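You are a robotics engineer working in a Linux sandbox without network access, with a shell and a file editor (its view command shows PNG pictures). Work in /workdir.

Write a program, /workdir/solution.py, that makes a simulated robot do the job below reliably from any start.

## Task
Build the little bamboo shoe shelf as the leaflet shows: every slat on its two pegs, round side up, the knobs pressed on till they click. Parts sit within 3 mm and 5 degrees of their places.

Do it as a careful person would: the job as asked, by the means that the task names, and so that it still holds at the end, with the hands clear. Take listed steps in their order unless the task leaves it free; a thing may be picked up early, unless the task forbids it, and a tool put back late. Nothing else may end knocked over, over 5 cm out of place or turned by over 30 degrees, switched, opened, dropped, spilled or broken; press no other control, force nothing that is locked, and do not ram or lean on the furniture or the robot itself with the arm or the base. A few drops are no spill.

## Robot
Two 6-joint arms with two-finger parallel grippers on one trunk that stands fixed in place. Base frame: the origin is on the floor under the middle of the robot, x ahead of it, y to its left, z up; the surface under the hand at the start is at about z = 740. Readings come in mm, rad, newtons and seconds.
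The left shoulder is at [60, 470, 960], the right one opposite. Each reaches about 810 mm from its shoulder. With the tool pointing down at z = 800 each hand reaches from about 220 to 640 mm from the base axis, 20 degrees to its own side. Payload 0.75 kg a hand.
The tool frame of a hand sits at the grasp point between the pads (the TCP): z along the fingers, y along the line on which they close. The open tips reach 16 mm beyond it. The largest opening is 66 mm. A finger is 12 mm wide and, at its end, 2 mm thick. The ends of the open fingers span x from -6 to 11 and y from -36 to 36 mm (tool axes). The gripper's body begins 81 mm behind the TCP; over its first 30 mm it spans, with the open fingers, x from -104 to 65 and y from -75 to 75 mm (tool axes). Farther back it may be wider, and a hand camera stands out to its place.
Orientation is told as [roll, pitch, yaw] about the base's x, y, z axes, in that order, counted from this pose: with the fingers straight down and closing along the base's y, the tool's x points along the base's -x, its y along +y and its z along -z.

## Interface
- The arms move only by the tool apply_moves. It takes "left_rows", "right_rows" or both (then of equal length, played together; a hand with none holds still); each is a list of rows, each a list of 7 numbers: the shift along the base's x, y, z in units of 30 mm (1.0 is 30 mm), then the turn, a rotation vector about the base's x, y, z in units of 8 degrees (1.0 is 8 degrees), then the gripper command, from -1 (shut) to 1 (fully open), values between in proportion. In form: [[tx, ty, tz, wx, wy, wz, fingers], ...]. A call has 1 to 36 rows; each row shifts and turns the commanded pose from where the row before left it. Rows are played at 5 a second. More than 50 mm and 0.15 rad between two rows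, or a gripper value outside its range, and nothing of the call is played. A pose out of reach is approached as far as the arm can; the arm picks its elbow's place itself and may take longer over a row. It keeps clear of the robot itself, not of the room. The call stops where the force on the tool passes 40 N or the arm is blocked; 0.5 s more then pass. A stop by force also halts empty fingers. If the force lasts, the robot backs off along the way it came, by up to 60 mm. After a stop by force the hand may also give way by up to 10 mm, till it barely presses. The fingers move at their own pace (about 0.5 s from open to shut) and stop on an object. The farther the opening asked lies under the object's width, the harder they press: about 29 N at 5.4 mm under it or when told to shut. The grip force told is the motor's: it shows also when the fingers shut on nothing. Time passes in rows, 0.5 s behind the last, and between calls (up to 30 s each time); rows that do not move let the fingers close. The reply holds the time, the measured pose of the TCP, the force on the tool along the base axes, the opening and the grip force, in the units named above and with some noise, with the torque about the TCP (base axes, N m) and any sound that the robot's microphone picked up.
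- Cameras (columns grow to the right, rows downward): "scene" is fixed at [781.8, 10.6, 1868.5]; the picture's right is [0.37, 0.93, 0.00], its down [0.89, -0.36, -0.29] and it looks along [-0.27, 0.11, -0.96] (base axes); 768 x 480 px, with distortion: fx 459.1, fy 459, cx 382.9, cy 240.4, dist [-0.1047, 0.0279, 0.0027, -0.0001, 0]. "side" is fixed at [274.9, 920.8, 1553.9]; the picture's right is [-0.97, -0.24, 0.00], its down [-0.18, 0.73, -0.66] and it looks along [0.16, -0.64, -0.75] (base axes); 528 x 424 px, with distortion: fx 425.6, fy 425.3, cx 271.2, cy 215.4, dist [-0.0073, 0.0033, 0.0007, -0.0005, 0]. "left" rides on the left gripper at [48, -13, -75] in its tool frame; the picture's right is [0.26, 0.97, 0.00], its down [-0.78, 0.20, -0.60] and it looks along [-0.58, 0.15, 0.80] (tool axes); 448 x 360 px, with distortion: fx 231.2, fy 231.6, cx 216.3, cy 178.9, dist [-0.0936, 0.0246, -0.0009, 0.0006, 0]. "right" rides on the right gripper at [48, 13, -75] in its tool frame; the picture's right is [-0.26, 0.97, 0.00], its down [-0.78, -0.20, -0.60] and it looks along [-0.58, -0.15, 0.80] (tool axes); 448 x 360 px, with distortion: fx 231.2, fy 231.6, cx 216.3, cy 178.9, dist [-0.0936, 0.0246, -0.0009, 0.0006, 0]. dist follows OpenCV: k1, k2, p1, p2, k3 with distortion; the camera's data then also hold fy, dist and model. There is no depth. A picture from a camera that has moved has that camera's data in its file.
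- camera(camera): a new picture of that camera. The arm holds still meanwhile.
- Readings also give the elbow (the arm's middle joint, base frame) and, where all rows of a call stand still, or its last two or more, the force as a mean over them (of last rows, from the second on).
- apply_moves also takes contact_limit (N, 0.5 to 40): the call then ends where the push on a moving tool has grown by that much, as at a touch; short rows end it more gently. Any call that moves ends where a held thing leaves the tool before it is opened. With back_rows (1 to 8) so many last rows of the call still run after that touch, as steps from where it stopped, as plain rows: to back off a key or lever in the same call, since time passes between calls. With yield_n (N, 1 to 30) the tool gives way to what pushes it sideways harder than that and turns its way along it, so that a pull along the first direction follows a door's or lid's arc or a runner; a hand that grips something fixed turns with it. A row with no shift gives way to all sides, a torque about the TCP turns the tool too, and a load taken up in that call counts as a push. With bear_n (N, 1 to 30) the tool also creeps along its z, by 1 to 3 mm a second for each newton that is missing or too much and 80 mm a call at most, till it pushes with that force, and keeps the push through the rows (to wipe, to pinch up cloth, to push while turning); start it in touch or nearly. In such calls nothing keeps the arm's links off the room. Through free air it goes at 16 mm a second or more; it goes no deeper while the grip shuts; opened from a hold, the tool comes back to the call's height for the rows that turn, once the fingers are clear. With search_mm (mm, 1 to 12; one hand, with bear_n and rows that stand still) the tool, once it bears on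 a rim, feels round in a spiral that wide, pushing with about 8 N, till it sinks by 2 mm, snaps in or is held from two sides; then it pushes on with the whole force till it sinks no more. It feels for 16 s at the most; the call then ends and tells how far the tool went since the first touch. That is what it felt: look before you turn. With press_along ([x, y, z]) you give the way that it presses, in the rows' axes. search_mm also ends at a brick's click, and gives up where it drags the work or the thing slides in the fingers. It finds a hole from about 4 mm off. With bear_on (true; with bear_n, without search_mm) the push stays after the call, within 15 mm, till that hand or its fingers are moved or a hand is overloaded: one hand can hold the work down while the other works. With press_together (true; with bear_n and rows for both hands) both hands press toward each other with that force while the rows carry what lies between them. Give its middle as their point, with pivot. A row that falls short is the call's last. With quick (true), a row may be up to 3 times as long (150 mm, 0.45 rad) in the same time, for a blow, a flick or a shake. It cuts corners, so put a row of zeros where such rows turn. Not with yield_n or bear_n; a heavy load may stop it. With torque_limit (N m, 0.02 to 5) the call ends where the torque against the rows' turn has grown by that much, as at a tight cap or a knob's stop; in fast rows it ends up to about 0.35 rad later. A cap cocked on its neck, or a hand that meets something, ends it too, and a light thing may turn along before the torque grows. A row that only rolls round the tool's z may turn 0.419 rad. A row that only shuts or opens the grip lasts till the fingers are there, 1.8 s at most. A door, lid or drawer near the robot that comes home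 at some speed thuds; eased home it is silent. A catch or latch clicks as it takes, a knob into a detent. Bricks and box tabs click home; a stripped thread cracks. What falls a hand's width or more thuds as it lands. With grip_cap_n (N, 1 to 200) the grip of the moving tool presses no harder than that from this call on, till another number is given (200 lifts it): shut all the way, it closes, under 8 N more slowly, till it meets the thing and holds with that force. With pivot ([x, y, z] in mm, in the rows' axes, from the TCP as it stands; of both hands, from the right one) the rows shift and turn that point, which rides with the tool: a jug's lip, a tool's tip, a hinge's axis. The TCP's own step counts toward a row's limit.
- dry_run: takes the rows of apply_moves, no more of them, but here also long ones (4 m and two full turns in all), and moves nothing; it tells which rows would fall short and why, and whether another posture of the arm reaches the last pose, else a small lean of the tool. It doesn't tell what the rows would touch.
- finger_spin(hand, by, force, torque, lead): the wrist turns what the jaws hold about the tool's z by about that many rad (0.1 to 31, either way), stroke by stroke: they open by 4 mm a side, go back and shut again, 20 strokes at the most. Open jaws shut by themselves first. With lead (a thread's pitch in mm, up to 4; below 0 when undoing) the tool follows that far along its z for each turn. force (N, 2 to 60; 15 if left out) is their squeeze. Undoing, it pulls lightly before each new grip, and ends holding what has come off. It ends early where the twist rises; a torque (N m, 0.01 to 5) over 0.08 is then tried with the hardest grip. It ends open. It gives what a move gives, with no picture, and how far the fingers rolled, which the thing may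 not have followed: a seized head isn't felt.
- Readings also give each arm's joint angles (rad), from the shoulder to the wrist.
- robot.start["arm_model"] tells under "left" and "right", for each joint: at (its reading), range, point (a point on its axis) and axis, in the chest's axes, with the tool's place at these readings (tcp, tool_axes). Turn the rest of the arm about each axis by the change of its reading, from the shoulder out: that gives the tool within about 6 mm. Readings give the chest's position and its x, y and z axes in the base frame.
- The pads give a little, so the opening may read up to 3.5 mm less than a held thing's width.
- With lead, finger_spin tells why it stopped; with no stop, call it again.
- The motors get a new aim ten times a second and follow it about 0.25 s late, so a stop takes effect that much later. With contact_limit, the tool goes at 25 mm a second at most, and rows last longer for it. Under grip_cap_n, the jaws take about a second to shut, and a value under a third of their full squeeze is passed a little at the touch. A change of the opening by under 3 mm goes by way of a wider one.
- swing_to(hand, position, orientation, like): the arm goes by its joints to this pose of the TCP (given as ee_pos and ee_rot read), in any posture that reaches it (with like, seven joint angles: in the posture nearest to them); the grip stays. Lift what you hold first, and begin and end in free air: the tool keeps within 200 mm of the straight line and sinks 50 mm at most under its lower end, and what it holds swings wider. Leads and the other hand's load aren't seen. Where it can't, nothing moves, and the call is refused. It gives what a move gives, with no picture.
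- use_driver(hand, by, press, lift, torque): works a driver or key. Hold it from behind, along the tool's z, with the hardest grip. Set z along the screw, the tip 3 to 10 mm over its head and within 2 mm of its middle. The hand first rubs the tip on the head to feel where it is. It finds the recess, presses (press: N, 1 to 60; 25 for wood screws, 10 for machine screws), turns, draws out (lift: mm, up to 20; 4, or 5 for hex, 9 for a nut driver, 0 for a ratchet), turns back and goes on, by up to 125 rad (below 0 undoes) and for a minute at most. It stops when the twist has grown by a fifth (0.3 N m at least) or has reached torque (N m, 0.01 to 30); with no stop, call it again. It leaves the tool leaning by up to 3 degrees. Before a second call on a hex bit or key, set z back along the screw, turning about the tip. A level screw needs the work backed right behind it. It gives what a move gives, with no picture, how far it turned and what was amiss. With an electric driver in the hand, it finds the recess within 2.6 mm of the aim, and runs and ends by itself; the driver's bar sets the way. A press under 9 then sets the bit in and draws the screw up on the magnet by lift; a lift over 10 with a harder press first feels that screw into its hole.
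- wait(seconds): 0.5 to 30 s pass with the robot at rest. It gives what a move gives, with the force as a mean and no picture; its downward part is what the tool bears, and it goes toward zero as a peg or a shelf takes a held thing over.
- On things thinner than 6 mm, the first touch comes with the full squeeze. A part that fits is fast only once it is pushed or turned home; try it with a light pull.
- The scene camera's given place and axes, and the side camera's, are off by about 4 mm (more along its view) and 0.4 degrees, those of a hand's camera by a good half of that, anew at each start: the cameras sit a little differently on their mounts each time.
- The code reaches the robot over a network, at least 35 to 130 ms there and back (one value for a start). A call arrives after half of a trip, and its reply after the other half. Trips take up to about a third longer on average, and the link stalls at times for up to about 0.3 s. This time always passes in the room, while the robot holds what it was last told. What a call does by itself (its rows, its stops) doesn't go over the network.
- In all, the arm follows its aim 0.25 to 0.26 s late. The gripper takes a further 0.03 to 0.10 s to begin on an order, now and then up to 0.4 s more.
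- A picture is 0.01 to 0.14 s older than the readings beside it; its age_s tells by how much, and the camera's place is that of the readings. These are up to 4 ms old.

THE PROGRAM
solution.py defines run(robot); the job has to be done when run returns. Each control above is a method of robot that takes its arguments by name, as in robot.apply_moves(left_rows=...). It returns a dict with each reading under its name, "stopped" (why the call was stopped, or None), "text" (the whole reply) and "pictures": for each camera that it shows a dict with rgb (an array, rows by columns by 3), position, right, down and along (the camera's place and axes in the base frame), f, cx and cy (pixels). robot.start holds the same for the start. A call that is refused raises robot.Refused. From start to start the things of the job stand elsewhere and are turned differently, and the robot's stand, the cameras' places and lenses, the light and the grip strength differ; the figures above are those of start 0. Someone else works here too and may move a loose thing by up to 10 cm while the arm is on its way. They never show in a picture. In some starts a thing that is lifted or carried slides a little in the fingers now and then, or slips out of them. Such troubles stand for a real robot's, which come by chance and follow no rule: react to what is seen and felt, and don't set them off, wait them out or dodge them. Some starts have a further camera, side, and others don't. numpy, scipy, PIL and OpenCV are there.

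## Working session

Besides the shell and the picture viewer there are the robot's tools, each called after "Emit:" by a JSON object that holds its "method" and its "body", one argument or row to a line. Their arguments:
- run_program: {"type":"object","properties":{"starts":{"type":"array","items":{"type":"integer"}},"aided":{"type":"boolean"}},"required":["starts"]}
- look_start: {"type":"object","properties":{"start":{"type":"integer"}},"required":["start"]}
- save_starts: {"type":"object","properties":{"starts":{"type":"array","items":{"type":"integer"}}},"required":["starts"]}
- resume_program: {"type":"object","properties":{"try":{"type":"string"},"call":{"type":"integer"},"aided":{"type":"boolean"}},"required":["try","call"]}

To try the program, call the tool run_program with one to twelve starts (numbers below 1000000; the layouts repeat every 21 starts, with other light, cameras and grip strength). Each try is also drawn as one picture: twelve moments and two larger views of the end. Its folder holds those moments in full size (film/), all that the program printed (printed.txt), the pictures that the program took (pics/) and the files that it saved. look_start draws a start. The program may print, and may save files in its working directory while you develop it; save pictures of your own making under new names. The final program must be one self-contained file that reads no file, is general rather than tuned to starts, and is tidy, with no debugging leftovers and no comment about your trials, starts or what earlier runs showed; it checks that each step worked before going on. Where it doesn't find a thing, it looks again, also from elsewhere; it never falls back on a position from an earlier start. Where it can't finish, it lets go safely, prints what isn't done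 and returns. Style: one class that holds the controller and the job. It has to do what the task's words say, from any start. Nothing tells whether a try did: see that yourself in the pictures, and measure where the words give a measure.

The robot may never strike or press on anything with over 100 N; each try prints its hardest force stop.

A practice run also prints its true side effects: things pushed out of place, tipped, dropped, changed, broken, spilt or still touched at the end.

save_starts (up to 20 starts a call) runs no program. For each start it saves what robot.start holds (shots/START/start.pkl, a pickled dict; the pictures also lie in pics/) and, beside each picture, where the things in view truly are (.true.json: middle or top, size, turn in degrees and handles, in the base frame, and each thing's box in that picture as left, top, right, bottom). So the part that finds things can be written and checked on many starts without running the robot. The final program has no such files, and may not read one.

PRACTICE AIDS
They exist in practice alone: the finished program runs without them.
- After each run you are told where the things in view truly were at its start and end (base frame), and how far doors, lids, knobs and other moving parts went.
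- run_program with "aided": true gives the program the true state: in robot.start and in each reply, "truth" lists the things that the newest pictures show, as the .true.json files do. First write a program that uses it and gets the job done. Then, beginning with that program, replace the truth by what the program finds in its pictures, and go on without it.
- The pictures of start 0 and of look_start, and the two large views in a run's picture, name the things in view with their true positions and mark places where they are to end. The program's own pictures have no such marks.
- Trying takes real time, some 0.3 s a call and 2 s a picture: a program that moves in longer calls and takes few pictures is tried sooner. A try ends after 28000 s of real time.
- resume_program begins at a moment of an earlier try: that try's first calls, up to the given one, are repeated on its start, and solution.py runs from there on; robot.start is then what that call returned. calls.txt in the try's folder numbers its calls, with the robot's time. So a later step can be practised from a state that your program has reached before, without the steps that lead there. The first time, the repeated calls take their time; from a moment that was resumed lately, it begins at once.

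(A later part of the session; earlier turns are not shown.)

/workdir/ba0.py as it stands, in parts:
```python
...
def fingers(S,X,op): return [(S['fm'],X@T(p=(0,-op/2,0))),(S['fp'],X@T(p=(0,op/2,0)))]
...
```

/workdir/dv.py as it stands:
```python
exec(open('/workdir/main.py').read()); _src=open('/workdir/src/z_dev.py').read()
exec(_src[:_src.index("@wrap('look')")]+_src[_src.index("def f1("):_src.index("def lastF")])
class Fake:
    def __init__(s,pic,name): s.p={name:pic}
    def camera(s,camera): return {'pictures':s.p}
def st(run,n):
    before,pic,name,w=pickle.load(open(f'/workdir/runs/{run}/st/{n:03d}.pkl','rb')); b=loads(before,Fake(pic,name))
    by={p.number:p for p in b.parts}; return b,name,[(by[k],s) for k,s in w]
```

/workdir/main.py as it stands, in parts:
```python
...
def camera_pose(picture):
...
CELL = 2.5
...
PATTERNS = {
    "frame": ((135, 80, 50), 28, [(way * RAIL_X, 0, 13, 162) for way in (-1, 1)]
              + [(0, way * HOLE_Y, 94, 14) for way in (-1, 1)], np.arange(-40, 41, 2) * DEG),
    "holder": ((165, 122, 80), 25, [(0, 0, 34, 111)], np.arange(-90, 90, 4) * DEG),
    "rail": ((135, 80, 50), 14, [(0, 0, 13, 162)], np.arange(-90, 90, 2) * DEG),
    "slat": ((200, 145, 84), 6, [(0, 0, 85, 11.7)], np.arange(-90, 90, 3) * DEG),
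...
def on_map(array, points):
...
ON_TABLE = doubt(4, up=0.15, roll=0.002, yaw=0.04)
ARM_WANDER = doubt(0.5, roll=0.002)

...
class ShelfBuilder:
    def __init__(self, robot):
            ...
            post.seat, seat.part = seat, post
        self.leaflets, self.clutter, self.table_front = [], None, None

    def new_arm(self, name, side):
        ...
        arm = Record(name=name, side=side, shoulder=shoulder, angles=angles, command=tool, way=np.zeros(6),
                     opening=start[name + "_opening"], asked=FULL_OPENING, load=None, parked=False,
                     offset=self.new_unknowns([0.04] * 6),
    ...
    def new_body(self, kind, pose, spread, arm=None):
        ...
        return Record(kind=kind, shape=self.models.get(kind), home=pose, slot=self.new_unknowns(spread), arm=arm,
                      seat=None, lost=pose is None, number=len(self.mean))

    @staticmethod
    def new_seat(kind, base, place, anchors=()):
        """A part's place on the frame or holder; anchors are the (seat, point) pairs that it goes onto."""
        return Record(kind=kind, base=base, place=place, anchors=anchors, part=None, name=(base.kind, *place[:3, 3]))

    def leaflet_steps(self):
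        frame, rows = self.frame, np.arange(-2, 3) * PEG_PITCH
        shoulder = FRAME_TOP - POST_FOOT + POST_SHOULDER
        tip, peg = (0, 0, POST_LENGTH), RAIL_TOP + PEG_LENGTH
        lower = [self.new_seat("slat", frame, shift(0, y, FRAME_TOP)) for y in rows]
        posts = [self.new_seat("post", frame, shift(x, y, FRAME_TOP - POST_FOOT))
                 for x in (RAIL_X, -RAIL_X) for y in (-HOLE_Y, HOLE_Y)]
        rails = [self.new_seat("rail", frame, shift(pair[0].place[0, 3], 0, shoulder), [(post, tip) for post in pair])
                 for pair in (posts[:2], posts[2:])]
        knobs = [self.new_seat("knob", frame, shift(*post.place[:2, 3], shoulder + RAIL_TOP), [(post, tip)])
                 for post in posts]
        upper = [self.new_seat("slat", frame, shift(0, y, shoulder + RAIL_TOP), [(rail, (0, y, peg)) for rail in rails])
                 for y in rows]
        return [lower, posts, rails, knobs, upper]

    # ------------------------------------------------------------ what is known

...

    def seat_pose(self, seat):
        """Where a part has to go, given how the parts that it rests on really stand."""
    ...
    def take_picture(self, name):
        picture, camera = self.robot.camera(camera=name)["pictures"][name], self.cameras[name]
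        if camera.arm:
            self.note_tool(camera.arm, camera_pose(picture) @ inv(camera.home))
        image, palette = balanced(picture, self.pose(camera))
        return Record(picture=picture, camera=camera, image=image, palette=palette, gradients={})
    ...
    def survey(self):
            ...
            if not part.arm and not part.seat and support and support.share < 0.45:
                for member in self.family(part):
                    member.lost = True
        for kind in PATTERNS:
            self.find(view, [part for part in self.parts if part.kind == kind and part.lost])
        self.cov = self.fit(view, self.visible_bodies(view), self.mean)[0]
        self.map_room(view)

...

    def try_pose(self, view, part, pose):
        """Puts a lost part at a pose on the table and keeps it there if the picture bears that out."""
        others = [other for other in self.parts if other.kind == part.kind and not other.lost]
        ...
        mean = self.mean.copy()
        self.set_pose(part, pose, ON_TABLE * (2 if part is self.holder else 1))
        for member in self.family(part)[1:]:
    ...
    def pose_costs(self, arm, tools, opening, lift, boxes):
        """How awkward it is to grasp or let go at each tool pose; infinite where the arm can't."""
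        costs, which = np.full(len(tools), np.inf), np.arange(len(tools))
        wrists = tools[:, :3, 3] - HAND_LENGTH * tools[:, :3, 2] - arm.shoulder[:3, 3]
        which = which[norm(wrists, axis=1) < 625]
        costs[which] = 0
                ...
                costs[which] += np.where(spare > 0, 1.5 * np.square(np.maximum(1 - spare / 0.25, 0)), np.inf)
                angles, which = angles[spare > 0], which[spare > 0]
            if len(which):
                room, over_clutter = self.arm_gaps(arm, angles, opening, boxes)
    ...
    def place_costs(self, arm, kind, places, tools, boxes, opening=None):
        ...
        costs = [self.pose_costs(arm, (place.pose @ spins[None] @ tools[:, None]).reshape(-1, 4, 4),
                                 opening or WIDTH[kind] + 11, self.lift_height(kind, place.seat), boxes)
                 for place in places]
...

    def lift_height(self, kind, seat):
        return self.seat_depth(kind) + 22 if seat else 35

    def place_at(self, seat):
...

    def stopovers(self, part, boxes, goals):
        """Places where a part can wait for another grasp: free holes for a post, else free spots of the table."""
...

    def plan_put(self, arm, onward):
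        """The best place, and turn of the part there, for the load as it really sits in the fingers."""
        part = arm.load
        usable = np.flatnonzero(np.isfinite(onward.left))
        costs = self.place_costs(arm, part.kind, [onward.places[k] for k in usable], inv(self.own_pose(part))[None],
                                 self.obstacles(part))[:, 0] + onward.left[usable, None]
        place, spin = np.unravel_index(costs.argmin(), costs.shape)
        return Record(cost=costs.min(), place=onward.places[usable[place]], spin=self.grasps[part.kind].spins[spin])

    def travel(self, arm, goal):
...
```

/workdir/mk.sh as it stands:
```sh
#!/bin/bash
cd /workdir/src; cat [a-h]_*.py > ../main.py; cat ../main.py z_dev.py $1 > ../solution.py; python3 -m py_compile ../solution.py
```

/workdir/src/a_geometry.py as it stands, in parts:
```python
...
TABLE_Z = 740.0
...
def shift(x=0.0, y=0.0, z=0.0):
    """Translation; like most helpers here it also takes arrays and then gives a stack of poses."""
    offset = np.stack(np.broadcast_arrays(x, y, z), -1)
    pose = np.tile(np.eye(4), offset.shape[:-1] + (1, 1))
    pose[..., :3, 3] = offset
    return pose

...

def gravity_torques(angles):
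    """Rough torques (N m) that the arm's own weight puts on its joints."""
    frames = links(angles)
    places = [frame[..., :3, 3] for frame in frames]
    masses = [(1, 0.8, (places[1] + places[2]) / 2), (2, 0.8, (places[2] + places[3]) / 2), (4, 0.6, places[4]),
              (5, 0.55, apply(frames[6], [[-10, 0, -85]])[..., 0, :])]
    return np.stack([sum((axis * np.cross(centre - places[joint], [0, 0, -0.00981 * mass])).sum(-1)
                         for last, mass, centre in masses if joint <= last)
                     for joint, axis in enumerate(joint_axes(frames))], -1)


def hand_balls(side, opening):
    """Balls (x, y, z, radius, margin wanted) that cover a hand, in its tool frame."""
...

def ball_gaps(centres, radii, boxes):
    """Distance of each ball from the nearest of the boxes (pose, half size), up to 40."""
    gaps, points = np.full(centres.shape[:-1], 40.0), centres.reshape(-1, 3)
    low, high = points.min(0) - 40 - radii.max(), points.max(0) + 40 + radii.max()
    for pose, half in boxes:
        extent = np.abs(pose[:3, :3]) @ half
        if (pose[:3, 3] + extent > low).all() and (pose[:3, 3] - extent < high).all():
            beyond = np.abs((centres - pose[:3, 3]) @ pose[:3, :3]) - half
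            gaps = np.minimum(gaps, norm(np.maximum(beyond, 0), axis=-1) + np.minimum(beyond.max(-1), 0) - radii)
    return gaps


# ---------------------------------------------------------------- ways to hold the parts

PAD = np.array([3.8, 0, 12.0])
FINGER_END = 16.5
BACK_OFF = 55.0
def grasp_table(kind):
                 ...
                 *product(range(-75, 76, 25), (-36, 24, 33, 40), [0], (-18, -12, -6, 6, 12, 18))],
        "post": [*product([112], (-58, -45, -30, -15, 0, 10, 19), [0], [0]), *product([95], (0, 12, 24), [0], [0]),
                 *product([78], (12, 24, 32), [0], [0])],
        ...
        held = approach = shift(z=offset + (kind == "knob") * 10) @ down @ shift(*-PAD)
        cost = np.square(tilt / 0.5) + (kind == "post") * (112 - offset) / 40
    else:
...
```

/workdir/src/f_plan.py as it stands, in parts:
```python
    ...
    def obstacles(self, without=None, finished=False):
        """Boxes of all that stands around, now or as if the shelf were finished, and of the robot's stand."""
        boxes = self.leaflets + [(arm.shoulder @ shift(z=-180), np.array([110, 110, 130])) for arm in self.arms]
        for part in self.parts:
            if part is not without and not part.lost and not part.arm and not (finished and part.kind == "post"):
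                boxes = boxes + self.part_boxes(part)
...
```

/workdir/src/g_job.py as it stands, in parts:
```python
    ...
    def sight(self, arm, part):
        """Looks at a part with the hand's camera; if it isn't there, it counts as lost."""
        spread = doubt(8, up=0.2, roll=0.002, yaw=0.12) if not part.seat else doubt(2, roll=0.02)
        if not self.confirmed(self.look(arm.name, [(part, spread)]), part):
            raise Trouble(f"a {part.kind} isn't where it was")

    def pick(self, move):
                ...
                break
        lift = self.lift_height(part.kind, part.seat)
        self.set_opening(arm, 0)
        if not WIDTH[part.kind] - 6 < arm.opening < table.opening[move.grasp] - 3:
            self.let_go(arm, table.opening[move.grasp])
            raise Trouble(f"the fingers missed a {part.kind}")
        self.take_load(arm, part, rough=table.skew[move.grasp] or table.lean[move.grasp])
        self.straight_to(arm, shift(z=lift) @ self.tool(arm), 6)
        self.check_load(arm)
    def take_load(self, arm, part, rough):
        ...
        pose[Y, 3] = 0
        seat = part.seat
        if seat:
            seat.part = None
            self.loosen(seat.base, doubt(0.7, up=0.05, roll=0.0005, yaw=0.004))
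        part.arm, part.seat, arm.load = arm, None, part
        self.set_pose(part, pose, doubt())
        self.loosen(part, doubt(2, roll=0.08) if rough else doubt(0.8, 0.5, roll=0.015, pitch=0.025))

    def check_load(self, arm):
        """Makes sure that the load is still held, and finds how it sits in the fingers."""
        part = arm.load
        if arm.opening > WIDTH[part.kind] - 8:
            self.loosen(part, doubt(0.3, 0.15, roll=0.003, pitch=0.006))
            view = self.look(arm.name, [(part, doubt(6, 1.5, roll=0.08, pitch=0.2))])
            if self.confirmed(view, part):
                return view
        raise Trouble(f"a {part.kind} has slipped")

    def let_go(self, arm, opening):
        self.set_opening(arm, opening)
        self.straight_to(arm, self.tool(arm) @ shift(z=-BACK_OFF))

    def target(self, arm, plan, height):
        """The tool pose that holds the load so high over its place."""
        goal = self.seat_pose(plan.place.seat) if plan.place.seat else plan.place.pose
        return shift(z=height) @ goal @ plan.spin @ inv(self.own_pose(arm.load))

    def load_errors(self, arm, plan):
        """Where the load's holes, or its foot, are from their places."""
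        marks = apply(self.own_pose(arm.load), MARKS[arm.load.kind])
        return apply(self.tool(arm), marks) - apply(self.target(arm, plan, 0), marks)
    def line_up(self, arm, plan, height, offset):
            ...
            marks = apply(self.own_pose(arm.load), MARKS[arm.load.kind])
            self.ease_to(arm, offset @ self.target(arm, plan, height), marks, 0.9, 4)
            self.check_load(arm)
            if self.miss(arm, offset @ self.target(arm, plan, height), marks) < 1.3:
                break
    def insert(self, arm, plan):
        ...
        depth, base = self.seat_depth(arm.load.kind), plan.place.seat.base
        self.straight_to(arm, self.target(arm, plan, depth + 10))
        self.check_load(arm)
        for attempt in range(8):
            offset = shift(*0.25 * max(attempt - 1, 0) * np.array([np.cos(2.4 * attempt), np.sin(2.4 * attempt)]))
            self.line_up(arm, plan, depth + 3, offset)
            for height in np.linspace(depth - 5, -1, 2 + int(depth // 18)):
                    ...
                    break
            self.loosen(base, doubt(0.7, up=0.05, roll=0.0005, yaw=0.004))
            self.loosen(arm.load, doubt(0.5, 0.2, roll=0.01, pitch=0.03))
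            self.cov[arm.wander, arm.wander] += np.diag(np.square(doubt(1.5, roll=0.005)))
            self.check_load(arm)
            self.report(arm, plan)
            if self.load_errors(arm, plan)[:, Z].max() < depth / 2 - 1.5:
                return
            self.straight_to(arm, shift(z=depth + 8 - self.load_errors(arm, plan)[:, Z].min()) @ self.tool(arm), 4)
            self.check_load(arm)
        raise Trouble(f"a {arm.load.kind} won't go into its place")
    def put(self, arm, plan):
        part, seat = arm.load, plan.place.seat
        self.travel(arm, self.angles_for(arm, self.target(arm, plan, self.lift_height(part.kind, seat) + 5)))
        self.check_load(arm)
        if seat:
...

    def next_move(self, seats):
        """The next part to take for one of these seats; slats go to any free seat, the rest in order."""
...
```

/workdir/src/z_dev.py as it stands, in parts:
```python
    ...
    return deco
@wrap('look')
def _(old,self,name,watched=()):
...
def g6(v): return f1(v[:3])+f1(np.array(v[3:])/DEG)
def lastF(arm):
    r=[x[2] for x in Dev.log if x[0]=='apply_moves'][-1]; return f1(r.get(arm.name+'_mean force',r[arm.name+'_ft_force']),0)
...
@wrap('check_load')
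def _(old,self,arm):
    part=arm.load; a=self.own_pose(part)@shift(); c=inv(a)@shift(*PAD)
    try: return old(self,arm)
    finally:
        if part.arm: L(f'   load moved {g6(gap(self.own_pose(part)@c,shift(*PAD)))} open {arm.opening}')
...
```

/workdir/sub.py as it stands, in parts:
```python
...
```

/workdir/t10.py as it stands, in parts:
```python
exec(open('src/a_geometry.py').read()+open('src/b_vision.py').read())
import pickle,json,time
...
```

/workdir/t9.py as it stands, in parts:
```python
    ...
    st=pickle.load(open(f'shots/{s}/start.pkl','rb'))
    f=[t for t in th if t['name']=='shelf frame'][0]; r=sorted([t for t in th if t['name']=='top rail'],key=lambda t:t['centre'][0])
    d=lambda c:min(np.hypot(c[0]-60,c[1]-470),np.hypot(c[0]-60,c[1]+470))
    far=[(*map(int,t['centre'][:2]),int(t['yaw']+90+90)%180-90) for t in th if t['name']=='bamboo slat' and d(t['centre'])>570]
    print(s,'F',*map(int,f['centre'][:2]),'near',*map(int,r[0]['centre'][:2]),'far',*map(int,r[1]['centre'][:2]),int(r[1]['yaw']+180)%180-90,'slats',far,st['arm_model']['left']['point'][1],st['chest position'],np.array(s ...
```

View /workdir/start0/pics/000_scene.png

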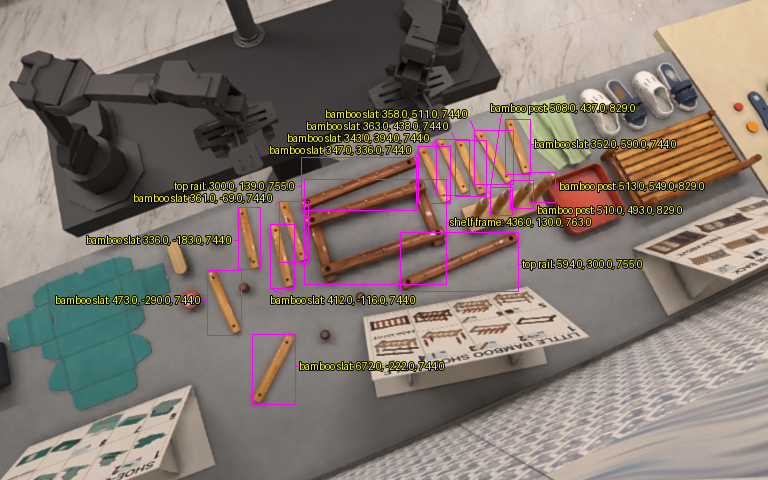

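```bash
cd /workdir; cp -r src src_bak1; cat > e.py <<'E'
from sub import *
sub('c_state.py','''        if camera.arm:
            self.note_tool(camera.arm, camera_pose(picture) @ inv(camera.home))
''','',
'''seat=None, lost=pose is None, number=len(self.mean))''','''seat=None, lost=pose is None, number=len(self.mean), setbacks=0)''',
'''        self.leaflets, self.clutter, self.table_front = [], None, None
''','''        self.leaflets, self.clutter, self.table_front, self.current = [], None, None, self.frame
''',
'''opening=start[name + "_opening"], asked=FULL_OPENING, load=None, parked=False,''','''opening=start[name + "_opening"], asked=FULL_OPENING, load=None, parked=False, picked_at=None,''',
'''    def seat_pose(self, seat):''','''    def unseat(self, part):
        if part.seat:
            part.seat.part = part.seat = None

    def lose(self, part):
        self.unseat(part)
        for member in self.family(part):
            member.lost = True

    def lies_flat(self, part):
        return self.pose(part)[Z, 3] < TABLE_Z + 2 and self.pose(part)[Z, Z] > 0.999

    def seat_pose(self, seat):''')
sub('c_state.py','part.seat.part = part.seat = None','part.seat.part, part.seat = None, None')
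sub('a_geometry.py','(-58, -45, -30, -15, 0, 10, 19)','(-66, -56, -46, 0, 10, 19)',
'cost = np.square(tilt / 0.5) + (kind == "post") * (112 - offset) / 40','cost = np.square(tilt / 0.5) if kind == "knob" else np.square(tilt / 0.7) + (112 - offset) / 40')
sub('f_plan.py','''                angles, which = angles[spare > 0], which[spare > 0]
''','''                costs[which] += 2.5 * np.square(np.maximum(1.05 - angles[:, 2], 0) / 0.6)
                angles, which = angles[spare > 0], which[spare > 0]
''','''        """How awkward it is to grasp or let go at each tool pose; infinite where the arm can't."""''',
'''        """How awkward it is to grasp or let go at each tool pose; infinite where the arm can't.

        Near a straight elbow the tool is hard to place finely.
        """''',
'self.lift_height(kind, place.seat), boxes)','self.lift_height(kind), boxes)',
'''    def lift_height(self, kind, seat):
        return self.seat_depth(kind) + 22 if seat else 35
''','''    def lift_height(self, kind):
        return self.seat_depth(kind) + 22
''')
cut('f_plan.py','    def stopovers(','    def plan_put','''    def goals(self, kind):
        """Where parts of this kind go next: slats and knobs to any free seat of their step, the rest in order."""
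        for seats in self.steps:
            free = [self.place_at(seat) for seat in seats if seat.kind == kind and not seat.part]
            if free:
                return free if kind in ("slat", "knob") else free[:1]
        return []

    def stopovers(self, part, boxes):
        """Places where a part can wait for another grasp: free holes for a post, else free spots of the table."""
        if part.kind == "post":
            return [self.place_at(seat) for seat in self.steps[1] + self.holder_seats if not seat.part][1:]
        x, y = np.array([*product(np.arange(self.table_front, 660, 10), range(-500, 501, 15))]).T
        balls, spots, rooms = part.shape.balls, [], []
        for yaw in {"slat": range(-90, 90, 15), "rail": range(-90, 90, 5), "knob": [0]}[part.kind]:
            poses = flat(x, y, yaw * DEG)
            centres = apply(poses, balls[:, :3])
            room = (on_map(self.clutter, centres) - balls[:, 3]).min(1) * (centres[..., X].min(1) >= self.table_front)
            if room.max() > 11:
                spots.append(poses[room > 11])
                rooms.append(np.minimum(room[room > 11], ball_gaps(centres[room > 11], balls[:, 3], boxes).min(1)))
        poses, room, places = np.concatenate(spots + [shift()[None]]), np.concatenate(rooms + [[0]]), []
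        ends = apply(poses, np.array(MARKS[part.kind])[[0, -1]])
        merit = np.where(room > 11, np.minimum(room, 30) - np.abs(poses[:, Y, 3]) / 25, -np.inf)
        while len(places) < 70 and merit.max() > -np.inf:
            best = merit.argmax()
            places.append(Record(seat=None, pose=poses[best], cost=max(0.0, 25 - room[best]) / 7))
            apart = [norm(ends - ends[best, order], axis=2).max(1) for order in ([0, 1], [1, 0])]
            merit[np.minimum(*apart) < 42] = -np.inf
        return places

    def onward_costs(self, part, relay, finished=False, detour=0.0):
        """What is left to do from the goals and, if relay, from stopovers; also from each arm's each grasp.

        The detour is an extra cost on going straight to a goal.
        """
        table, boxes, goals = self.grasps[part.kind], self.obstacles(part, finished), self.goals(part.kind)
        places = goals + (self.stopovers(part, boxes) if relay else [])
        tools, index = np.unique(table.held.round(6), axis=0, return_inverse=True)
        use = np.array([self.place_costs(arm, part.kind, places, tools, boxes).min(2)[:, index.ravel()]
                        for arm in self.arms])
        left = np.where(np.arange(len(places)) < len(goals), 0, np.inf)
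        for _ in range(2):
            once_held = (use + left[:, None]).min(1) + table.cost
            from_there = (use + once_held[:, None]).min((0, 2)) + [place.cost + 5 for place in places]
            left[len(goals):] = from_there[len(goals):]
        left[:len(goals)] = detour
        return Record(places=places, left=left, once_held=(use + left[:, None]).min(1))

    def pick_costs(self, part, finished=False):
        """Costs of taking a part where it is, by arm, grasp and symmetric turn."""
        table, boxes = self.grasps[part.kind], self.obstacles(part, finished)
        costs = np.zeros((2, len(table.cost), len(table.spins)))
        for (number, arm), opening in product(enumerate(self.arms), np.unique(table.opening)):
            same = table.opening == opening
            costs[number, same] = self.place_costs(arm, part.kind, [Record(pose=self.pose(part))],
                                                   table.approach[same], boxes, opening)[0]
        return costs + table.cost[:, None]

    def plan_move(self, part, onward):
        """The cheapest arm and grasp for a part; after setbacks with it, chance varies the choice."""
        total = self.pick_costs(part) + onward.once_held[..., None]
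        for shape in ((2, 1, 1), (total.shape[1], 1), total.shape[2]):
            total += 1.5 * min(part.setbacks, 4) * self.random.random(shape)
        number, grasp, spin = np.unravel_index(total.argmin(), total.shape)
        return Record(cost=total.min(), part=part, arm=self.arms[number], grasp=grasp,
                      spin=self.grasps[part.kind].spins[spin], onward=onward)

''')
sub('f_plan.py','''        usable = np.flatnonzero(np.isfinite(onward.left))
        costs = self.place_costs(arm, part.kind, [onward.places[k] for k in usable], inv(self.own_pose(part))[None],
                                 self.obstacles(part))[:, 0] + onward.left[usable, None]
        place, spin = np.unravel_index(costs.argmin(), costs.shape)
        return Record(cost=costs.min(), place=onward.places[usable[place]], spin=self.grasps[part.kind].spins[spin])
''','''        costs = self.place_costs(arm, part.kind, onward.places, inv(self.own_pose(part))[None], self.obstacles(part))
        costs = costs[:, 0] + onward.left[:, None]
        place, spin = np.unravel_index(costs.argmin(), costs.shape)
        return Record(cost=costs.min(), place=onward.places[place], spin=self.grasps[part.kind].spins[spin])
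''')
sub('g_job.py','''        """Looks at a part with the hand's camera; if it isn't there, it counts as lost."""
        spread = doubt(8, up=0.2, roll=0.002, yaw=0.12) if not part.seat else doubt(2, roll=0.02)
        if not self.confirmed(self.look(arm.name, [(part, spread)]), part):
            raise''','''        """Looks at a part with the hand's camera; if it isn't there, it counts as lost."""
        spread = doubt(8, up=0.2, roll=0.002, yaw=0.12) if self.lies_flat(part) else doubt(4, roll=0.05)
        if not self.confirmed(self.look(arm.name, [(part, spread)]), part):
            self.lose(part)
            raise''',
'''        lift = self.lift_height(part.kind, part.seat)
        self.set_opening(arm, 0)
''','''        arm.picked_at = self.tool(arm)
        self.set_opening(arm, 0)
''',
'''            self.let_go(arm, table.opening[move.grasp])
''','',
'shift(z=lift) @ self.tool(arm), 6)','shift(z=self.lift_height(part.kind)) @ self.tool(arm), 6)',
'''        seat = part.seat
        if seat:
            seat.part = None
            self.loosen(seat.base, doubt(0.7, up=0.05, roll=0.0005, yaw=0.004))
        part.arm, part.seat, arm.load = arm, None, part
''','''        base = part.seat and part.seat.base
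        self.unseat(part)
        if base:
            self.loosen(base, JOSTLE)
        part.arm, arm.load = arm, part
''',
'''    def check_load(self, arm):
        """Makes sure that the load is still held, and finds how it sits in the fingers."""
        part = arm.load
        if arm.opening > WIDTH[part.kind] - 8:
            self.loosen(part, doubt(0.3, 0.15, roll=0.003, pitch=0.006))
            view = self.look(arm.name, [(part, doubt(6, 1.5, roll=0.08, pitch=0.2))])
            if self.confirmed(view, part):
                return view
        raise Trouble(f"a {part.kind} has slipped")

    def let_go(self, arm, opening):
        self.set_opening(arm, opening)
        self.straight_to(arm, self.tool(arm) @ shift(z=-BACK_OFF))
''','''    @staticmethod
    def grips(arm):
        return bool(arm.load) and arm.opening > WIDTH[arm.load.kind] - 8

    def check_load(self, arm, seat=None):
        """Makes sure that the load is still held and the seat still there, and finds how the load sits."""
        part = arm.load
        if not self.grips(arm):
            raise Trouble(f"a {part.kind} has slipped out")
        self.loosen(part, doubt(0.3, 0.15, roll=0.003, pitch=0.006))
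        view = self.look(arm.name, [(part, doubt(6, 1.5, roll=0.08, pitch=0.2))] + ([(seat.base, ON_TABLE)] if seat else []))
        if not self.confirmed(view, part):
            raise Trouble(f"the held {part.kind} can't be made out")
        base = seat and view.support.get(seat.base.number)
        if base and base.points > 40 and base.share < 0.35:
            raise Trouble(f"the {seat.base.kind} isn't where it was")

    def let_go(self, arm, opening):
        self.set_opening(arm, opening)
        self.straight_to(arm, self.tool(arm) @ shift(z=-BACK_OFF))
''',
'''            self.ease_to(arm, offset @ self.target(arm, plan, height), marks, 0.9, 4)
            self.check_load(arm)
''','''            self.ease_to(arm, offset @ self.target(arm, plan, height), marks, 0.9, 4)
            self.check_load(arm, plan.place.seat)
''',
'''        self.straight_to(arm, self.target(arm, plan, depth + 10))
        self.check_load(arm)
''','''        self.straight_to(arm, self.target(arm, plan, depth + 12))
        self.check_load(arm, plan.place.seat)
''','self.line_up(arm, plan, depth + 3, offset)','self.line_up(arm, plan, depth + 4, offset)',
'self.loosen(base, doubt(0.7, up=0.05, roll=0.0005, yaw=0.004))','self.loosen(base, JOSTLE)',
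'''            self.cov[arm.wander, arm.wander] += np.diag(np.square(doubt(1.5, roll=0.005)))
            self.check_load(arm)
''','''            self.cov[arm.wander, arm.wander] += np.diag(np.square(doubt(1.5, roll=0.005)))
            self.check_load(arm, plan.place.seat)
''',
'''shift(z=depth + 8 - self.load_errors(arm, plan)[:, Z].min()) @ self.tool(arm), 4)
            self.check_load(arm)''','''shift(z=depth + 9 - self.load_errors(arm, plan)[:, Z].min()) @ self.tool(arm), 4)
            self.check_load(arm, plan.place.seat)''',
'''self.lift_height(part.kind, seat) + 5)))
        self.check_load(arm)''','''self.lift_height(part.kind) + 5)))
        self.check_load(arm, seat)''',
'''        self.straight_to(arm, self.tool(arm) @ shift(z=-BACK_OFF))
        self.sight(arm, part)
''','''        self.straight_to(arm, self.tool(arm) @ shift(z=-BACK_OFF))
        self.sight(arm, part)
        if seat and self.seat_error(part) > 3.5:
            self.unseat(part)
            raise Trouble(f"a {part.kind} hasn't gone home")

    def seat_error(self, part):
        marks = MARKS[part.kind]
        return norm(apply(self.pose(part), marks) - apply(self.seat_pose(part.seat), marks), axis=1).max()
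''')
sub('c_state.py','ARM_WANDER = doubt','JOSTLE = doubt(0.7, up=0.05, roll=0.0005, yaw=0.004)\nARM_WANDER = doubt')
cut('g_job.py','    def next_move(',None,'''    def due_step(self):
        """The seats of the leaflet's first step that isn't complete."""
        return next((seats for seats in self.steps if not all(seat.part for seat in seats)), None)

    def spare_parts(self):
        """Parts that wait for a seat; a post in a hole that isn't due yet may still be moved on."""
        holes = self.steps[1] + self.holder_seats
        waiting = holes[[bool(seat.part) for seat in holes].index(False):]
        return [part for part in self.parts[2:] if not part.lost and not part.arm
                and (not part.seat or any(part.seat is seat for seat in waiting))]

    def best_move(self, parts, **options):
        """The cheapest move among parts of one kind, by way of stopovers where going straight is awkward."""
        moves = [Record(cost=np.inf)]
        for relay in (False, True) if parts else ():
            for part in parts:
                moves.append(self.plan_move(part, self.onward_costs(part, relay, **options)))
                if moves[-1].cost < (np.inf if relay else 1.5):
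                    break
            best = min(moves, key=lambda move: move.cost)
            if best.cost < (np.inf if relay else 11):
                return best
        return None

    def walled_in(self, part):
        """Whether posts and rails, once they stand, would make this part much harder to take."""
        return self.pick_costs(part, True).min() > self.pick_costs(part).min() + 2

    def next_move(self, step):
        """Strays go first, and before the posts go in, so does all that they would wall in."""
        spare = sorted(self.spare_parts(), key=lambda part: part.setbacks)
        due = [part for part in spare if part.kind == step[0].kind]
        move = self.best_move([part for part in due if not part.seat and not self.lies_flat(part)])
        if not move and step is self.steps[0]:
            move = self.best_move([part for part in due if self.walled_in(part)])
        if not move and step is self.steps[1] and not any(seat.part for seat in step):
            early = (self.best_move([part], finished=True, detour=np.inf)
                     for part in spare if part.kind != "post" and self.walled_in(part))
            move = next(filter(None, early), None)
        move = move or self.best_move(due)
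        if not move:
            raise Trouble(f"no {step[0].kind} can be brought to its place")
        return move

    def bring(self, arm, onward=None):
        """Puts the load into a seat or, if that isn't due or keeps failing, somewhere to wait."""
        part = arm.load
        plan = onward and self.plan_put(arm, onward)
        if not plan or plan.cost > 25:
            detour = np.inf if part.kind != self.due_step()[0].kind else 50 * (part.setbacks % 3 == 2)
            plan = self.plan_put(arm, self.onward_costs(part, True, detour=detour))
        if not np.isfinite(plan.cost):
            raise Trouble(f"the {part.kind} sits badly in the fingers")
        self.put(arm, plan)

    def give_back(self, arm):
        """Sets the load down by touch where it was taken."""
        above = shift(z=self.lift_height(arm.load.kind) + 20) @ arm.picked_at
        try:
            self.travel(arm, self.angles_for(arm, above))
            drop = np.linspace(0, arm.picked_at[Z, 3] - self.tool(arm)[Z, 3], 20)
            self.play(arm, shift(z=drop) @ arm.command, contact_limit=8)
        except Trouble as trouble:
            print("Setting down:", trouble)
        self.forget_load(arm)

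    def forget_load(self, arm):
        part, arm.load = arm.load, None
        part.home, part.arm, self.mean[part.slot] = self.pose(part), None, 0
        self.lose(part)
        self.let_go(arm, WIDTH[part.kind] + 14)

    def recover(self):
        """Gets the hands clear, finds all parts anew, and goes on with a load that is still held."""
        for arm in self.arms:
            if arm.load and not self.grips(arm):
                self.forget_load(arm)
            elif arm.load and arm.load.setbacks % 4 == 0:
                self.straight_to(arm, shift(z=self.lift_height(arm.load.kind)) @ self.tool(arm), 5)
                self.give_back(arm)
            elif arm.load and not arm.parked:
                self.straight_to(arm, shift(z=self.lift_height(arm.load.kind)) @ self.tool(arm), 5)
            elif not arm.parked:
                self.let_go(arm, max(arm.asked, arm.opening + 11) if arm.asked == 0 else arm.asked)
        self.survey()
        for arm in self.arms:
            if arm.load:
                self.bring(arm)

    def assemble(self):
        """Works through the leaflet, checking the whole table after each step and after each setback."""
        upset, setbacks = False, 0
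        while setbacks < 25:
            try:
                if upset:
                    self.recover()
                upset, step = False, self.due_step()
                if not step:
                    return
                move = self.next_move(step)
                self.current = move.part
                self.pick(move)
                self.bring(move.arm, move.onward)
                if step is not self.due_step():
                    self.survey()
            except (Trouble, self.robot.Refused) as trouble:
                self.note(trouble)
                upset, setbacks = True, setbacks + 1
                self.current.setbacks += 1

    def note(self, trouble):
        pass

    def build(self):
        self.survey()
        for arm in self.arms:
            self.calibrate(arm)
        side = np.sign(self.pose(self.holder)[Y, 3] - self.pose(self.frame)[Y, 3])
        self.steps[1].sort(key=lambda seat: (side * seat.place[Y, 3], -seat.place[X, 3]))
        self.assemble()
        for arm in self.arms:
            self.park(arm)
''')
sub('e_survey.py','''                for member in self.family(part):
                    member.lost = True
        for kind in PATTERNS:
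''','''                self.lose(part)
        for kind in PATTERNS:
''','''        self.cov = self.fit(view, self.visible_bodies(view), self.mean)[0]
''','''        for part, seat in product(self.parts, self.seats):
            if part.lost and part.kind == seat.kind and not seat.part and all(under.part for under, _ in seat.anchors):
                self.try_seat(view, part, seat)
        self.cov = self.fit(view, self.visible_bodies(view), self.mean)[0]
''','''    def try_pose(self, view, part, pose):
        """Puts a lost part at a pose on the table and keeps it there if the picture bears that out."""''','''    def try_seat(self, view, part, seat):
        """Tries a lost part in or just over a seat; only a close look can tell whether it is home."""
        if not seat.base.lost and self.try_pose(view, part, self.seat_pose(seat), doubt(2, up=4, roll=0.03)):
            if part.kind == "post":
                self.put_in_seat(part, seat)

    def try_pose(self, view, part, pose, spread=ON_TABLE):
        """Puts a lost part at a pose and keeps it there if the picture bears that out."""''',
'self.set_pose(part, pose, ON_TABLE * (2 if part is self.holder else 1))','self.set_pose(part, pose, spread * (2 if part is self.holder else 1))',
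'''        for member in self.family(part):
            member.lost = True
        self.mean = mean''','''        self.lose(part)
        self.mean = mean''')
sub('z_dev.py','''def _(old,self,arm):
    part=arm.load; a=''','''def _(old,self,arm,*s):
    part=arm.load; a=''','try: return old(self,arm)\n','try: return old(self,arm,*s)\n')
E
python3 e.py && ./mk.sh x2.py; cat src/x2.py; cat > t30.py <<'E'
exec(open('main.py').read()); _src=open('/workdir/src/z_dev.py').read()
exec(_src[:_src.index("@wrap('look')")]+_src[_src.index("def f1("):_src.index("def lastF")])
import json,glob,resource
class Fake:
    class Refused(Exception): pass
    def __init__(s,st,rep=None): s.start=st; s.rep=rep or st
    def camera(s,camera): return s.rep
class Sim(ShelfBuilder):
    def follow(s,arm,w,pace=0): arm.angles=w[-1]; arm.parked=False
    def pick(s,m):
        arm,part,t=m.arm,m.part,s.grasps[m.part.kind]; s.park(s.arms[arm.side>0]); arm.asked=t.opening[m.grasp]
        T=s.pose(part)@m.spin@t.approach[m.grasp]; G=t.held[m.grasp]
        s.msg=f'{part.kind[0]}{f1(s.pose(part)[:2,3],0)}{arm.name[0].upper()} c{m.cost:.0f} t{np.arccos(-G[2,2])*np.sign(-G[2,0])/DEG:.0f}'+(f' sk{t.skew[m.grasp]/DEG:.0f}' if t.skew[m.grasp] else '')+(f' ln{t.lean[m.grasp]/DEG:.0f}' if t.lean[m.grasp] else '')
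        s.travel(arm,s.angles_for(arm,T@shift(z=-BACK_OFF))); arm.angles=s.angles_for(arm,T); s.msg+=f' e{arm.angles[2]:.1f}'; arm.picked_at=T
        s.unseat(part); part.arm=arm; arm.load=part; s.set_pose(part,inv(m.spin@G),doubt()); arm.opening=WIDTH[part.kind]; arm.asked=0
        arm.angles=s.angles_for(arm,shift(z=s.lift_height(part.kind))@T)
    def put(s,arm,plan):
        part,seat=arm.load,plan.place.seat
        s.travel(arm,s.angles_for(arm,s.target(arm,plan,s.lift_height(part.kind)+5))); T=s.target(arm,plan,0); q=s.angles_for(arm,T)
        part.arm=arm.load=None; arm.asked=WIDTH[part.kind]+11
        if seat: s.put_in_seat(part,seat)
        else: s.set_pose(part,plan.place.pose,ON_TABLE)
        arm.angles=s.angles_for(arm,T@shift(z=-BACK_OFF)); s.n+=1; s.cost=s.msg+f'>{seat.name[0][0]+f1(seat.name[1:3],0) if seat else "T"+f1([*plan.place.pose[:2,3],heading(plan.place.pose)/DEG],0)} e{q[2]:.1f}'
        if V or not seat or float(s.msg.split(' c')[1].split()[0])>7 or q[2]<0.8: print('  ',s.n,s.cost,flush=True)
    def note(s,t): print('   TROUBLE',t,getattr(s,'msg','')); raise KeyError
    def next_move(s,step):
        if not [p for p in s.spare_parts() if p.kind==step[0].kind]:
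            p=[p for p in s.parts if p.kind==step[0].kind and p.lost][0]; g=s.goals(p.kind)[0]; s.put_in_seat(p,g.seat); raise Skip
        return super().next_move(step)
class Skip(Exception): pass
V=os.environ.get('V')
for n in map(int,sys.argv[1:]):
    if n<=10: st,rep=pickle.load(open(f'runs/007_start{n}/scene.pkl','rb'))
    else: st=rep=pickle.load(open(f'shots/{n}/start.pkl','rb'))
    b=Sim(Fake(st,rep)); t=time.time(); b.n=0
    b.survey(); b.survey=lambda:0
    for T in json.load(open(f'shots/{n}/pics/000_scene.true.json')):
        k={'bamboo slat':'slat','top rail':'rail','shelf frame':'frame'}.get(T['name']); c=np.array(T['centre'][:2])
        if k and not any(p.kind==k and not p.lost and norm(b.pose(p)[:2,3]-c)<20 for p in b.parts):
            p=[p for p in b.parts if p.kind==k and p.lost]
            if p: b.set_pose(p[0],flat(*c,(T['yaw']+90)*DEG),ON_TABLE)
    print(n,'frame',f1(b.pose(b.frame)[:2,3],0),'lost',[p.kind for p in b.parts if p.lost],flush=True)
    if b.holder.lost: continue
    side = np.sign(b.pose(b.holder)[Y, 3] - b.pose(b.frame)[Y, 3]); b.steps[1].sort(key=lambda seat: (side * seat.place[Y, 3], -seat.place[X, 3]))
    while 1:
        try: b.assemble(); break
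        except Skip: pass
        except KeyError: break
    print('   moves',b.n,'time',round(time.time()-t),'MB',resource.getrusage(0).ru_maxrss//1024,flush=True)
E
export OMP_NUM_THREADS=1; V=1 timeout 500 python3 t30.py 3
```

```text
def body(b): b.build()
def run(robot): dev_run(robot,body)Traceback (most recent call last):
  File "/workdir/t30.py", line 38, in <module>
    k={'bamboo slat':'slat','top rail':'rail','shelf frame':'frame'}.get(T['name']); c=np.array(T['centre'][:2])
                                                                         ~^^^^^^^^
TypeError: string indices must be integers, not 'str'
```

```bash
cd /workdir; sed -i "s/scene.true.json')):/scene.true.json'))['things']:/" t30.py; export OMP_NUM_THREADS=1; V=1 timeout 500 python3 t30.py 3
```

```text
3 frame [458 31] lost []
   1 s[583 -444]R c0 t0 e1.3>f[0 -100] e1.1
   2 s[374 503]L c0 t-12 e2.1>f[0 50] e1.2
   3 s[359 355]L c0 t0 e2.3>f[0 100] e1.4
   4 s[329 -167]R c0 t12 e2.1>f[0 -50] e1.0
   5 s[364 415]L c1 t0 e2.4>f[0 0] e0.9
   TROUBLE the rail sits badly in the fingers r[583 41]L c20 t33 ln6 e0.8
   moves 5 time 65 MB 146
```

```bash
cd /workdir; cat > e.py <<'E'
from sub import *
sub('f_plan.py',' and not part.arm and not (finished and part.kind == "post"):',' and not part.arm:','"""Boxes of all that stands around, now or as if the shelf were finished, and of the robot\'s stand."""','"""Boxes of all that stands around, of the robot\'s stand and, if finished, of the shelf to come."""')
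E
python3 e.py; ./mk.sh x2.py; export OMP_NUM_THREADS=1; V=1 timeout 560 python3 -m cProfile -o /tmp/p.out t30.py 3; python3 -c "
import pstats; pstats.Stats('/tmp/p.out').sort_stats('cumtime').print_stats(28)" | cut -c1-130 | tail -32
```

```text
3 frame [458 31] lost []
   1 s[583 -444]R c0 t0 e1.3>f[0 -100] e1.1
   2 s[374 503]L c0 t-12 e2.1>f[0 50] e1.2
   3 s[359 355]L c0 t0 e2.3>f[0 100] e1.4
   4 s[329 -167]R c0 t12 e2.1>f[0 -50] e1.0
   5 s[364 415]L c1 t0 e2.4>f[0 0] e0.9
   6 p[502 264]L c4 t-66 e2.3>f[68 -145] e0.9
   7 p[511 319]L c1 t-46 e2.0>f[-68 -145] e1.1
   8 p[521 375]L c0 t10 e1.7>f[68 145] e1.2
   9 p[531 430]L c0 t0 e1.5>f[-68 145] e1.6
   10 r[282 37]L c3 t33 e2.0>f[68 0] e1.0
   TROUBLE no rail can be brought to its place r[282 37]L c3 t33 e2.0
   moves 10 time 96 MB 149

   ncalls  tottime  percall  cumtime  percall filename:lineno(function)
    396/1    0.075    0.000   99.432   99.432 {built-in method builtins.exec}
        1    0.001    0.001   99.432   99.432 t30.py:1(<module>)
        1    0.000    0.000   79.924   79.924 <string>:1430(assemble)
       11    0.000    0.000   72.339    6.576 t30.py:26(next_move)
       11    0.001    0.000   72.338    6.576 <string>:1369(next_move)
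      856    0.053    0.000   55.733    0.065 <string>:1051(place_costs)
     1166    0.502    0.000   55.647    0.048 <string>:1029(pose_costs)
     2070   14.489    0.007   45.335    0.022 <string>:141(ball_gaps)
     1946    0.421    0.000   44.230    0.023 <string>:1014(arm_gaps)
       28    0.001    0.000   40.616    1.451 <string>:1352(best_move)
       18    0.004    0.000   36.951    2.053 <string>:1101(onward_costs)
      120    0.044    0.000   35.367    0.295 <string>:1119(pick_costs)
       51    0.005    0.000   31.713    0.622 <string>:1365(walled_in)
   342875   31.057    0.000   31.057    0.000 {method 'reduce' of 'numpy.ufunc' objects}
 1075/750    0.001    0.000   23.329    0.031 {built-in method builtins.next}
        2    0.000    0.000   23.315   11.658 <string>:1377(<genexpr>)
     6000    0.395    0.000   22.432    0.004 <string>:119(gravity_torques)
    41464    0.122    0.000   20.288    0.000 {method 'max' of 'numpy.ndarray' objects}
     2027    0.249    0.000   17.352    0.009 <string>:616(angles_for)
        1    0.009    0.009   16.497   16.497 <string>:914(survey)
        2    0.293    0.146   16.333    8.166 <string>:1078(stopovers)
        5    0.005    0.001   15.726    3.145 <string>:932(find)
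    36315    0.380    0.000   13.103    0.000 {built-in method builtins.sum}
   132000    1.347    0.000   12.416    0.000 <string>:125(<genexpr>)
        5    0.285    0.057   11.856    2.371 <string>:465(match)
     7996    1.708    0.000   11.657    0.001 <string>:93(links)
      237   11.097    0.047   11.097    0.047 {filter2D}
```

```bash
cd /workdir; cat > e.py <<'E'
from sub import *
cut('a_geometry.py','def ball_gaps','# ---------------------------------------------------------------- ways','''def ball_gaps(centres, radii, boxes):
    """Distance of each ball from the nearest of the boxes (pose, half size), up to 40."""
    points = np.ascontiguousarray(centres.reshape(-1, 3).T, np.float32)
    nearest = np.full(points.shape[1], 1000, np.float32)
    low, high = points.min(1) - 40 - radii.max(), points.max(1) + 40 + radii.max()
    for pose, half in boxes:
        extent = np.abs(pose[:3, :3]) @ half
        if (pose[:3, 3] + extent > low).all() and (pose[:3, 3] - extent < high).all():
            back = inv(pose).astype(np.float32)
            beyond = np.abs(back[:3, :3] @ points + back[:3, 3:]) - half.astype(np.float32)[:, None]
            outside = np.sqrt(np.square(np.maximum(beyond, 0)).sum(0))
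            nearest = np.minimum(nearest, outside + np.minimum(beyond.max(0), 0))
    return np.minimum(nearest.reshape(centres.shape[:-1]) - radii, 40)


''')
cut('a_geometry.py','def gravity_torques','def hand_balls','''def gravity_torques(angles):
    """Rough torques (N m) that the arm's own weight puts on its joints."""
    frames = links(angles)
    places, axes = np.stack([frame[..., :3, 3] for frame in frames[:6]], -2), np.stack(joint_axes(frames), -2)
    centres = np.stack([places[..., 1:3, :].mean(-2), places[..., 2:4, :].mean(-2), places[..., 4, :],
                        apply(frames[6], [[-10, 0, -85]])[..., 0, :]], -2)
    borne = 0.00981 * np.array([0.8, 0.8, 0.6, 0.55]) * (np.arange(6)[:, None] <= [1, 2, 4, 5])
    levers = borne @ centres - borne.sum(1)[:, None] * places
    return axes[..., Y] * levers[..., X] - axes[..., X] * levers[..., Y]


''')
sub('a_geometry.py','''    offset = np.stack(np.broadcast_arrays(x, y, z), -1)
    pose = np.tile(np.eye(4), offset.shape[:-1] + (1, 1))
    pose[..., :3, 3] = offset
''','''    pose = np.zeros(np.broadcast(x, y, z).shape + (4, 4)) + np.eye(4)
    pose[..., X, 3], pose[..., Y, 3], pose[..., Z, 3] = x, y, z
''')
E
python3 -c "
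exec(open('main.py').read()); q=np.random.default_rng(0).random((2,6)); print(gravity_torques(q))"; python3 e.py; ./mk.sh x2.py;python3 -c "
exec(open('main.py').read()); q=np.random.default_rng(0).random((2,6)); print(gravity_torques(q))"
sed -i 's/^V=os.environ.get/def dump(b,n): pickle.dump(dumps(b),open(f"v\/sim{n}.pkl","wb"))\nV=os.environ.get/; s/^    def next_move(s,step):/    def next_move(s,step):\n        if step is s.steps[1] and not any(x.part for x in step) and not hasattr(s,"dumped"): s.dumped=1; dump(s,n)/' t30.py; export OMP_NUM_THREADS=1; timeout 560 python3 t30.py 3
cat > t31.py <<'E'
exec(open('dv.py').read())
b=loads(pickle.load(open(f'v/sim{sys.argv[1]}.pkl','rb')))
im=np.clip(b.clutter*6,0,200).astype(np.uint8); im=cv2.cvtColor(cv2.resize(im,None,fx=2,fy=2),cv2.COLOR_GRAY2BGR)
def px(p): return np.c_[(p[:,1]+780)/CELL*2,(p[:,0]-180)/CELL*2].astype(np.int32)
def box(pose,half,c): cv2.polylines(im,[px(apply(pose,np.array([[1,1,0],[1,-1,0],[-1,-1,0],[-1,1,0]])*half))],True,c)
for pose,half in b.obstacles(): box(pose,half,(0,0,255))
for p in b.spare_parts():
    if p.kind=='post': continue
    a,c=b.pick_costs(p).min(),b.pick_costs(p,True).min(); print(nm(p),f1(b.pose(p)[:2,3],0),f1([a,c]))
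    if c>a+2:
        o=b.onward_costs(p,True,True,np.inf); m=b.plan_move(p,o); print(len(o.places),np.isfinite(o.left).sum(),m.cost,f1(np.sort(o.once_held.min(1))))
        for pl,l in zip(o.places,o.left):
            if not pl.seat: box(*b.part_boxes(p,pl.pose)[0],(0,255,0) if l<99 else (255,128,0))
cv2.imwrite('v/a.png',im)
E
python3 t31.py 3
```

```text
[[ 0.          5.10472719  1.93935454  0.01089402  0.54384661  0.03866435]
 [ 0.         10.50822698  4.87611475 -0.31819747  0.38438384  0.04159402]]
[[ 0.          5.10472719  1.93935454  0.01089402  0.54384661  0.03866435]
 [ 0.         10.50822698  4.87611475 -0.31819747  0.38438384  0.04159402]]
3 frame [458 31] lost []Traceback (most recent call last):
  File "/workdir/t30.py", line 48, in <module>
    try: b.assemble(); break
         ~~~~~~~~~~^^
  File "<string>", line 1442, in assemble
  File "/workdir/t30.py", line 27, in next_move
    if step is s.steps[1] and not any(x.part for x in step) and not hasattr(s,"dumped"): s.dumped=1; dump(s,n)
                                                                                                     ~~~~^^^^^
  File "/workdir/t30.py", line 32, in dump
    def dump(b,n): pickle.dump(dumps(b),open(f"v/sim{n}.pkl","wb"))
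                               ~~~~~^^^
  File "<string>", line 21, in dumps
_pickle.PicklingError: Can't pickle <function <lambda> at 0x7f8138fa4400>: attribute lookup <lambda> on __main__ failed
Traceback (most recent call last):
  File "/workdir/t31.py", line 2, in <module>
    b=loads(pickle.load(open(f'v/sim{sys.argv[1]}.pkl','rb')))
                        ~~~~^^^^^^^^^^^^^^^^^^^^^^^^^^^^^^^^
FileNotFoundError: [Errno 2] No such file or directory: 'v/sim3.pkl'
```

View /workdir/v/a.png

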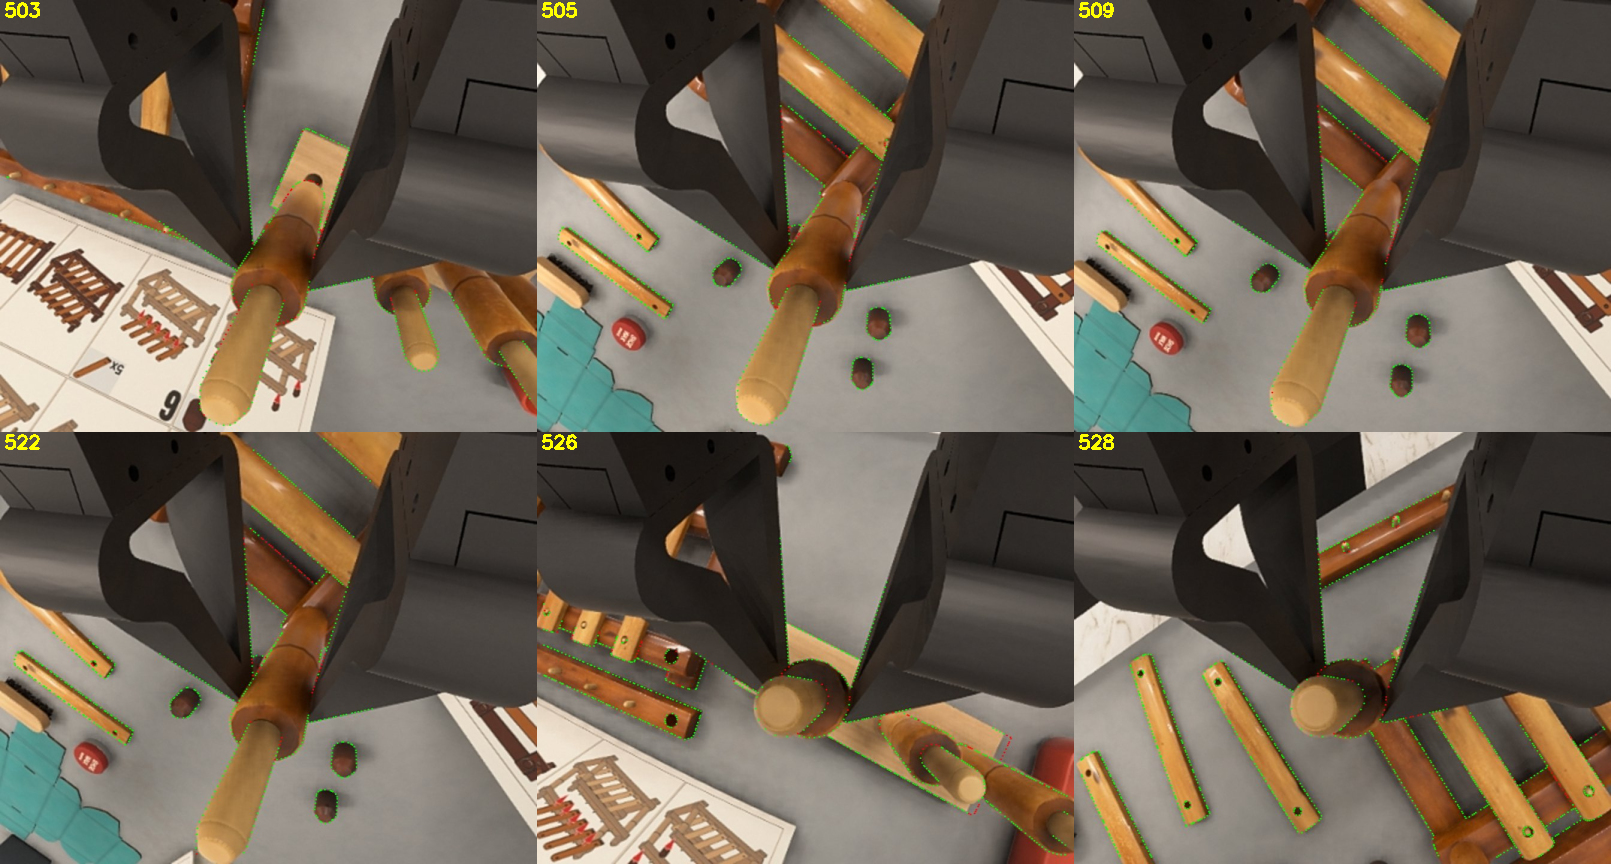

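```bash
cd /workdir; sed -i 's/b.survey(); b.survey=lambda:0/b.survey()/; s/^    def note(s,t)/    def survey(s):\n        if s.clutter is None: super().survey()\n    def note(s,t)/' t30.py;  export OMP_NUM_THREADS=1; timeout 560 python3 t30.py 3; python3 t31.py 3
```

```text
3 frame [458 31] lost []
   TROUBLE no rail can be brought to its place r[282 37]L c3 t33 e2.0
   moves 10 time 31 MB 146
rail29 [282 37] [0.0 0.0]
rail30 [583 41] [9.9 inf]
71 62 inf [10.1 inf]
slat36 [360 288] [0.0 0.0]
slat37 [323 -305] [0.0 0.0]
slat38 [376 -223] [0.0 0.0]
slat39 [380 -391] [0.0 0.0]
slat40 [344 237] [0.0 0.0]
knob41 [673 -261] [1.4 1.4]
knob42 [640 -200] [1.0 1.0]
knob43 [494 -268] [0.0 0.0]
knob44 [526 -187] [0.0 0.0]
```

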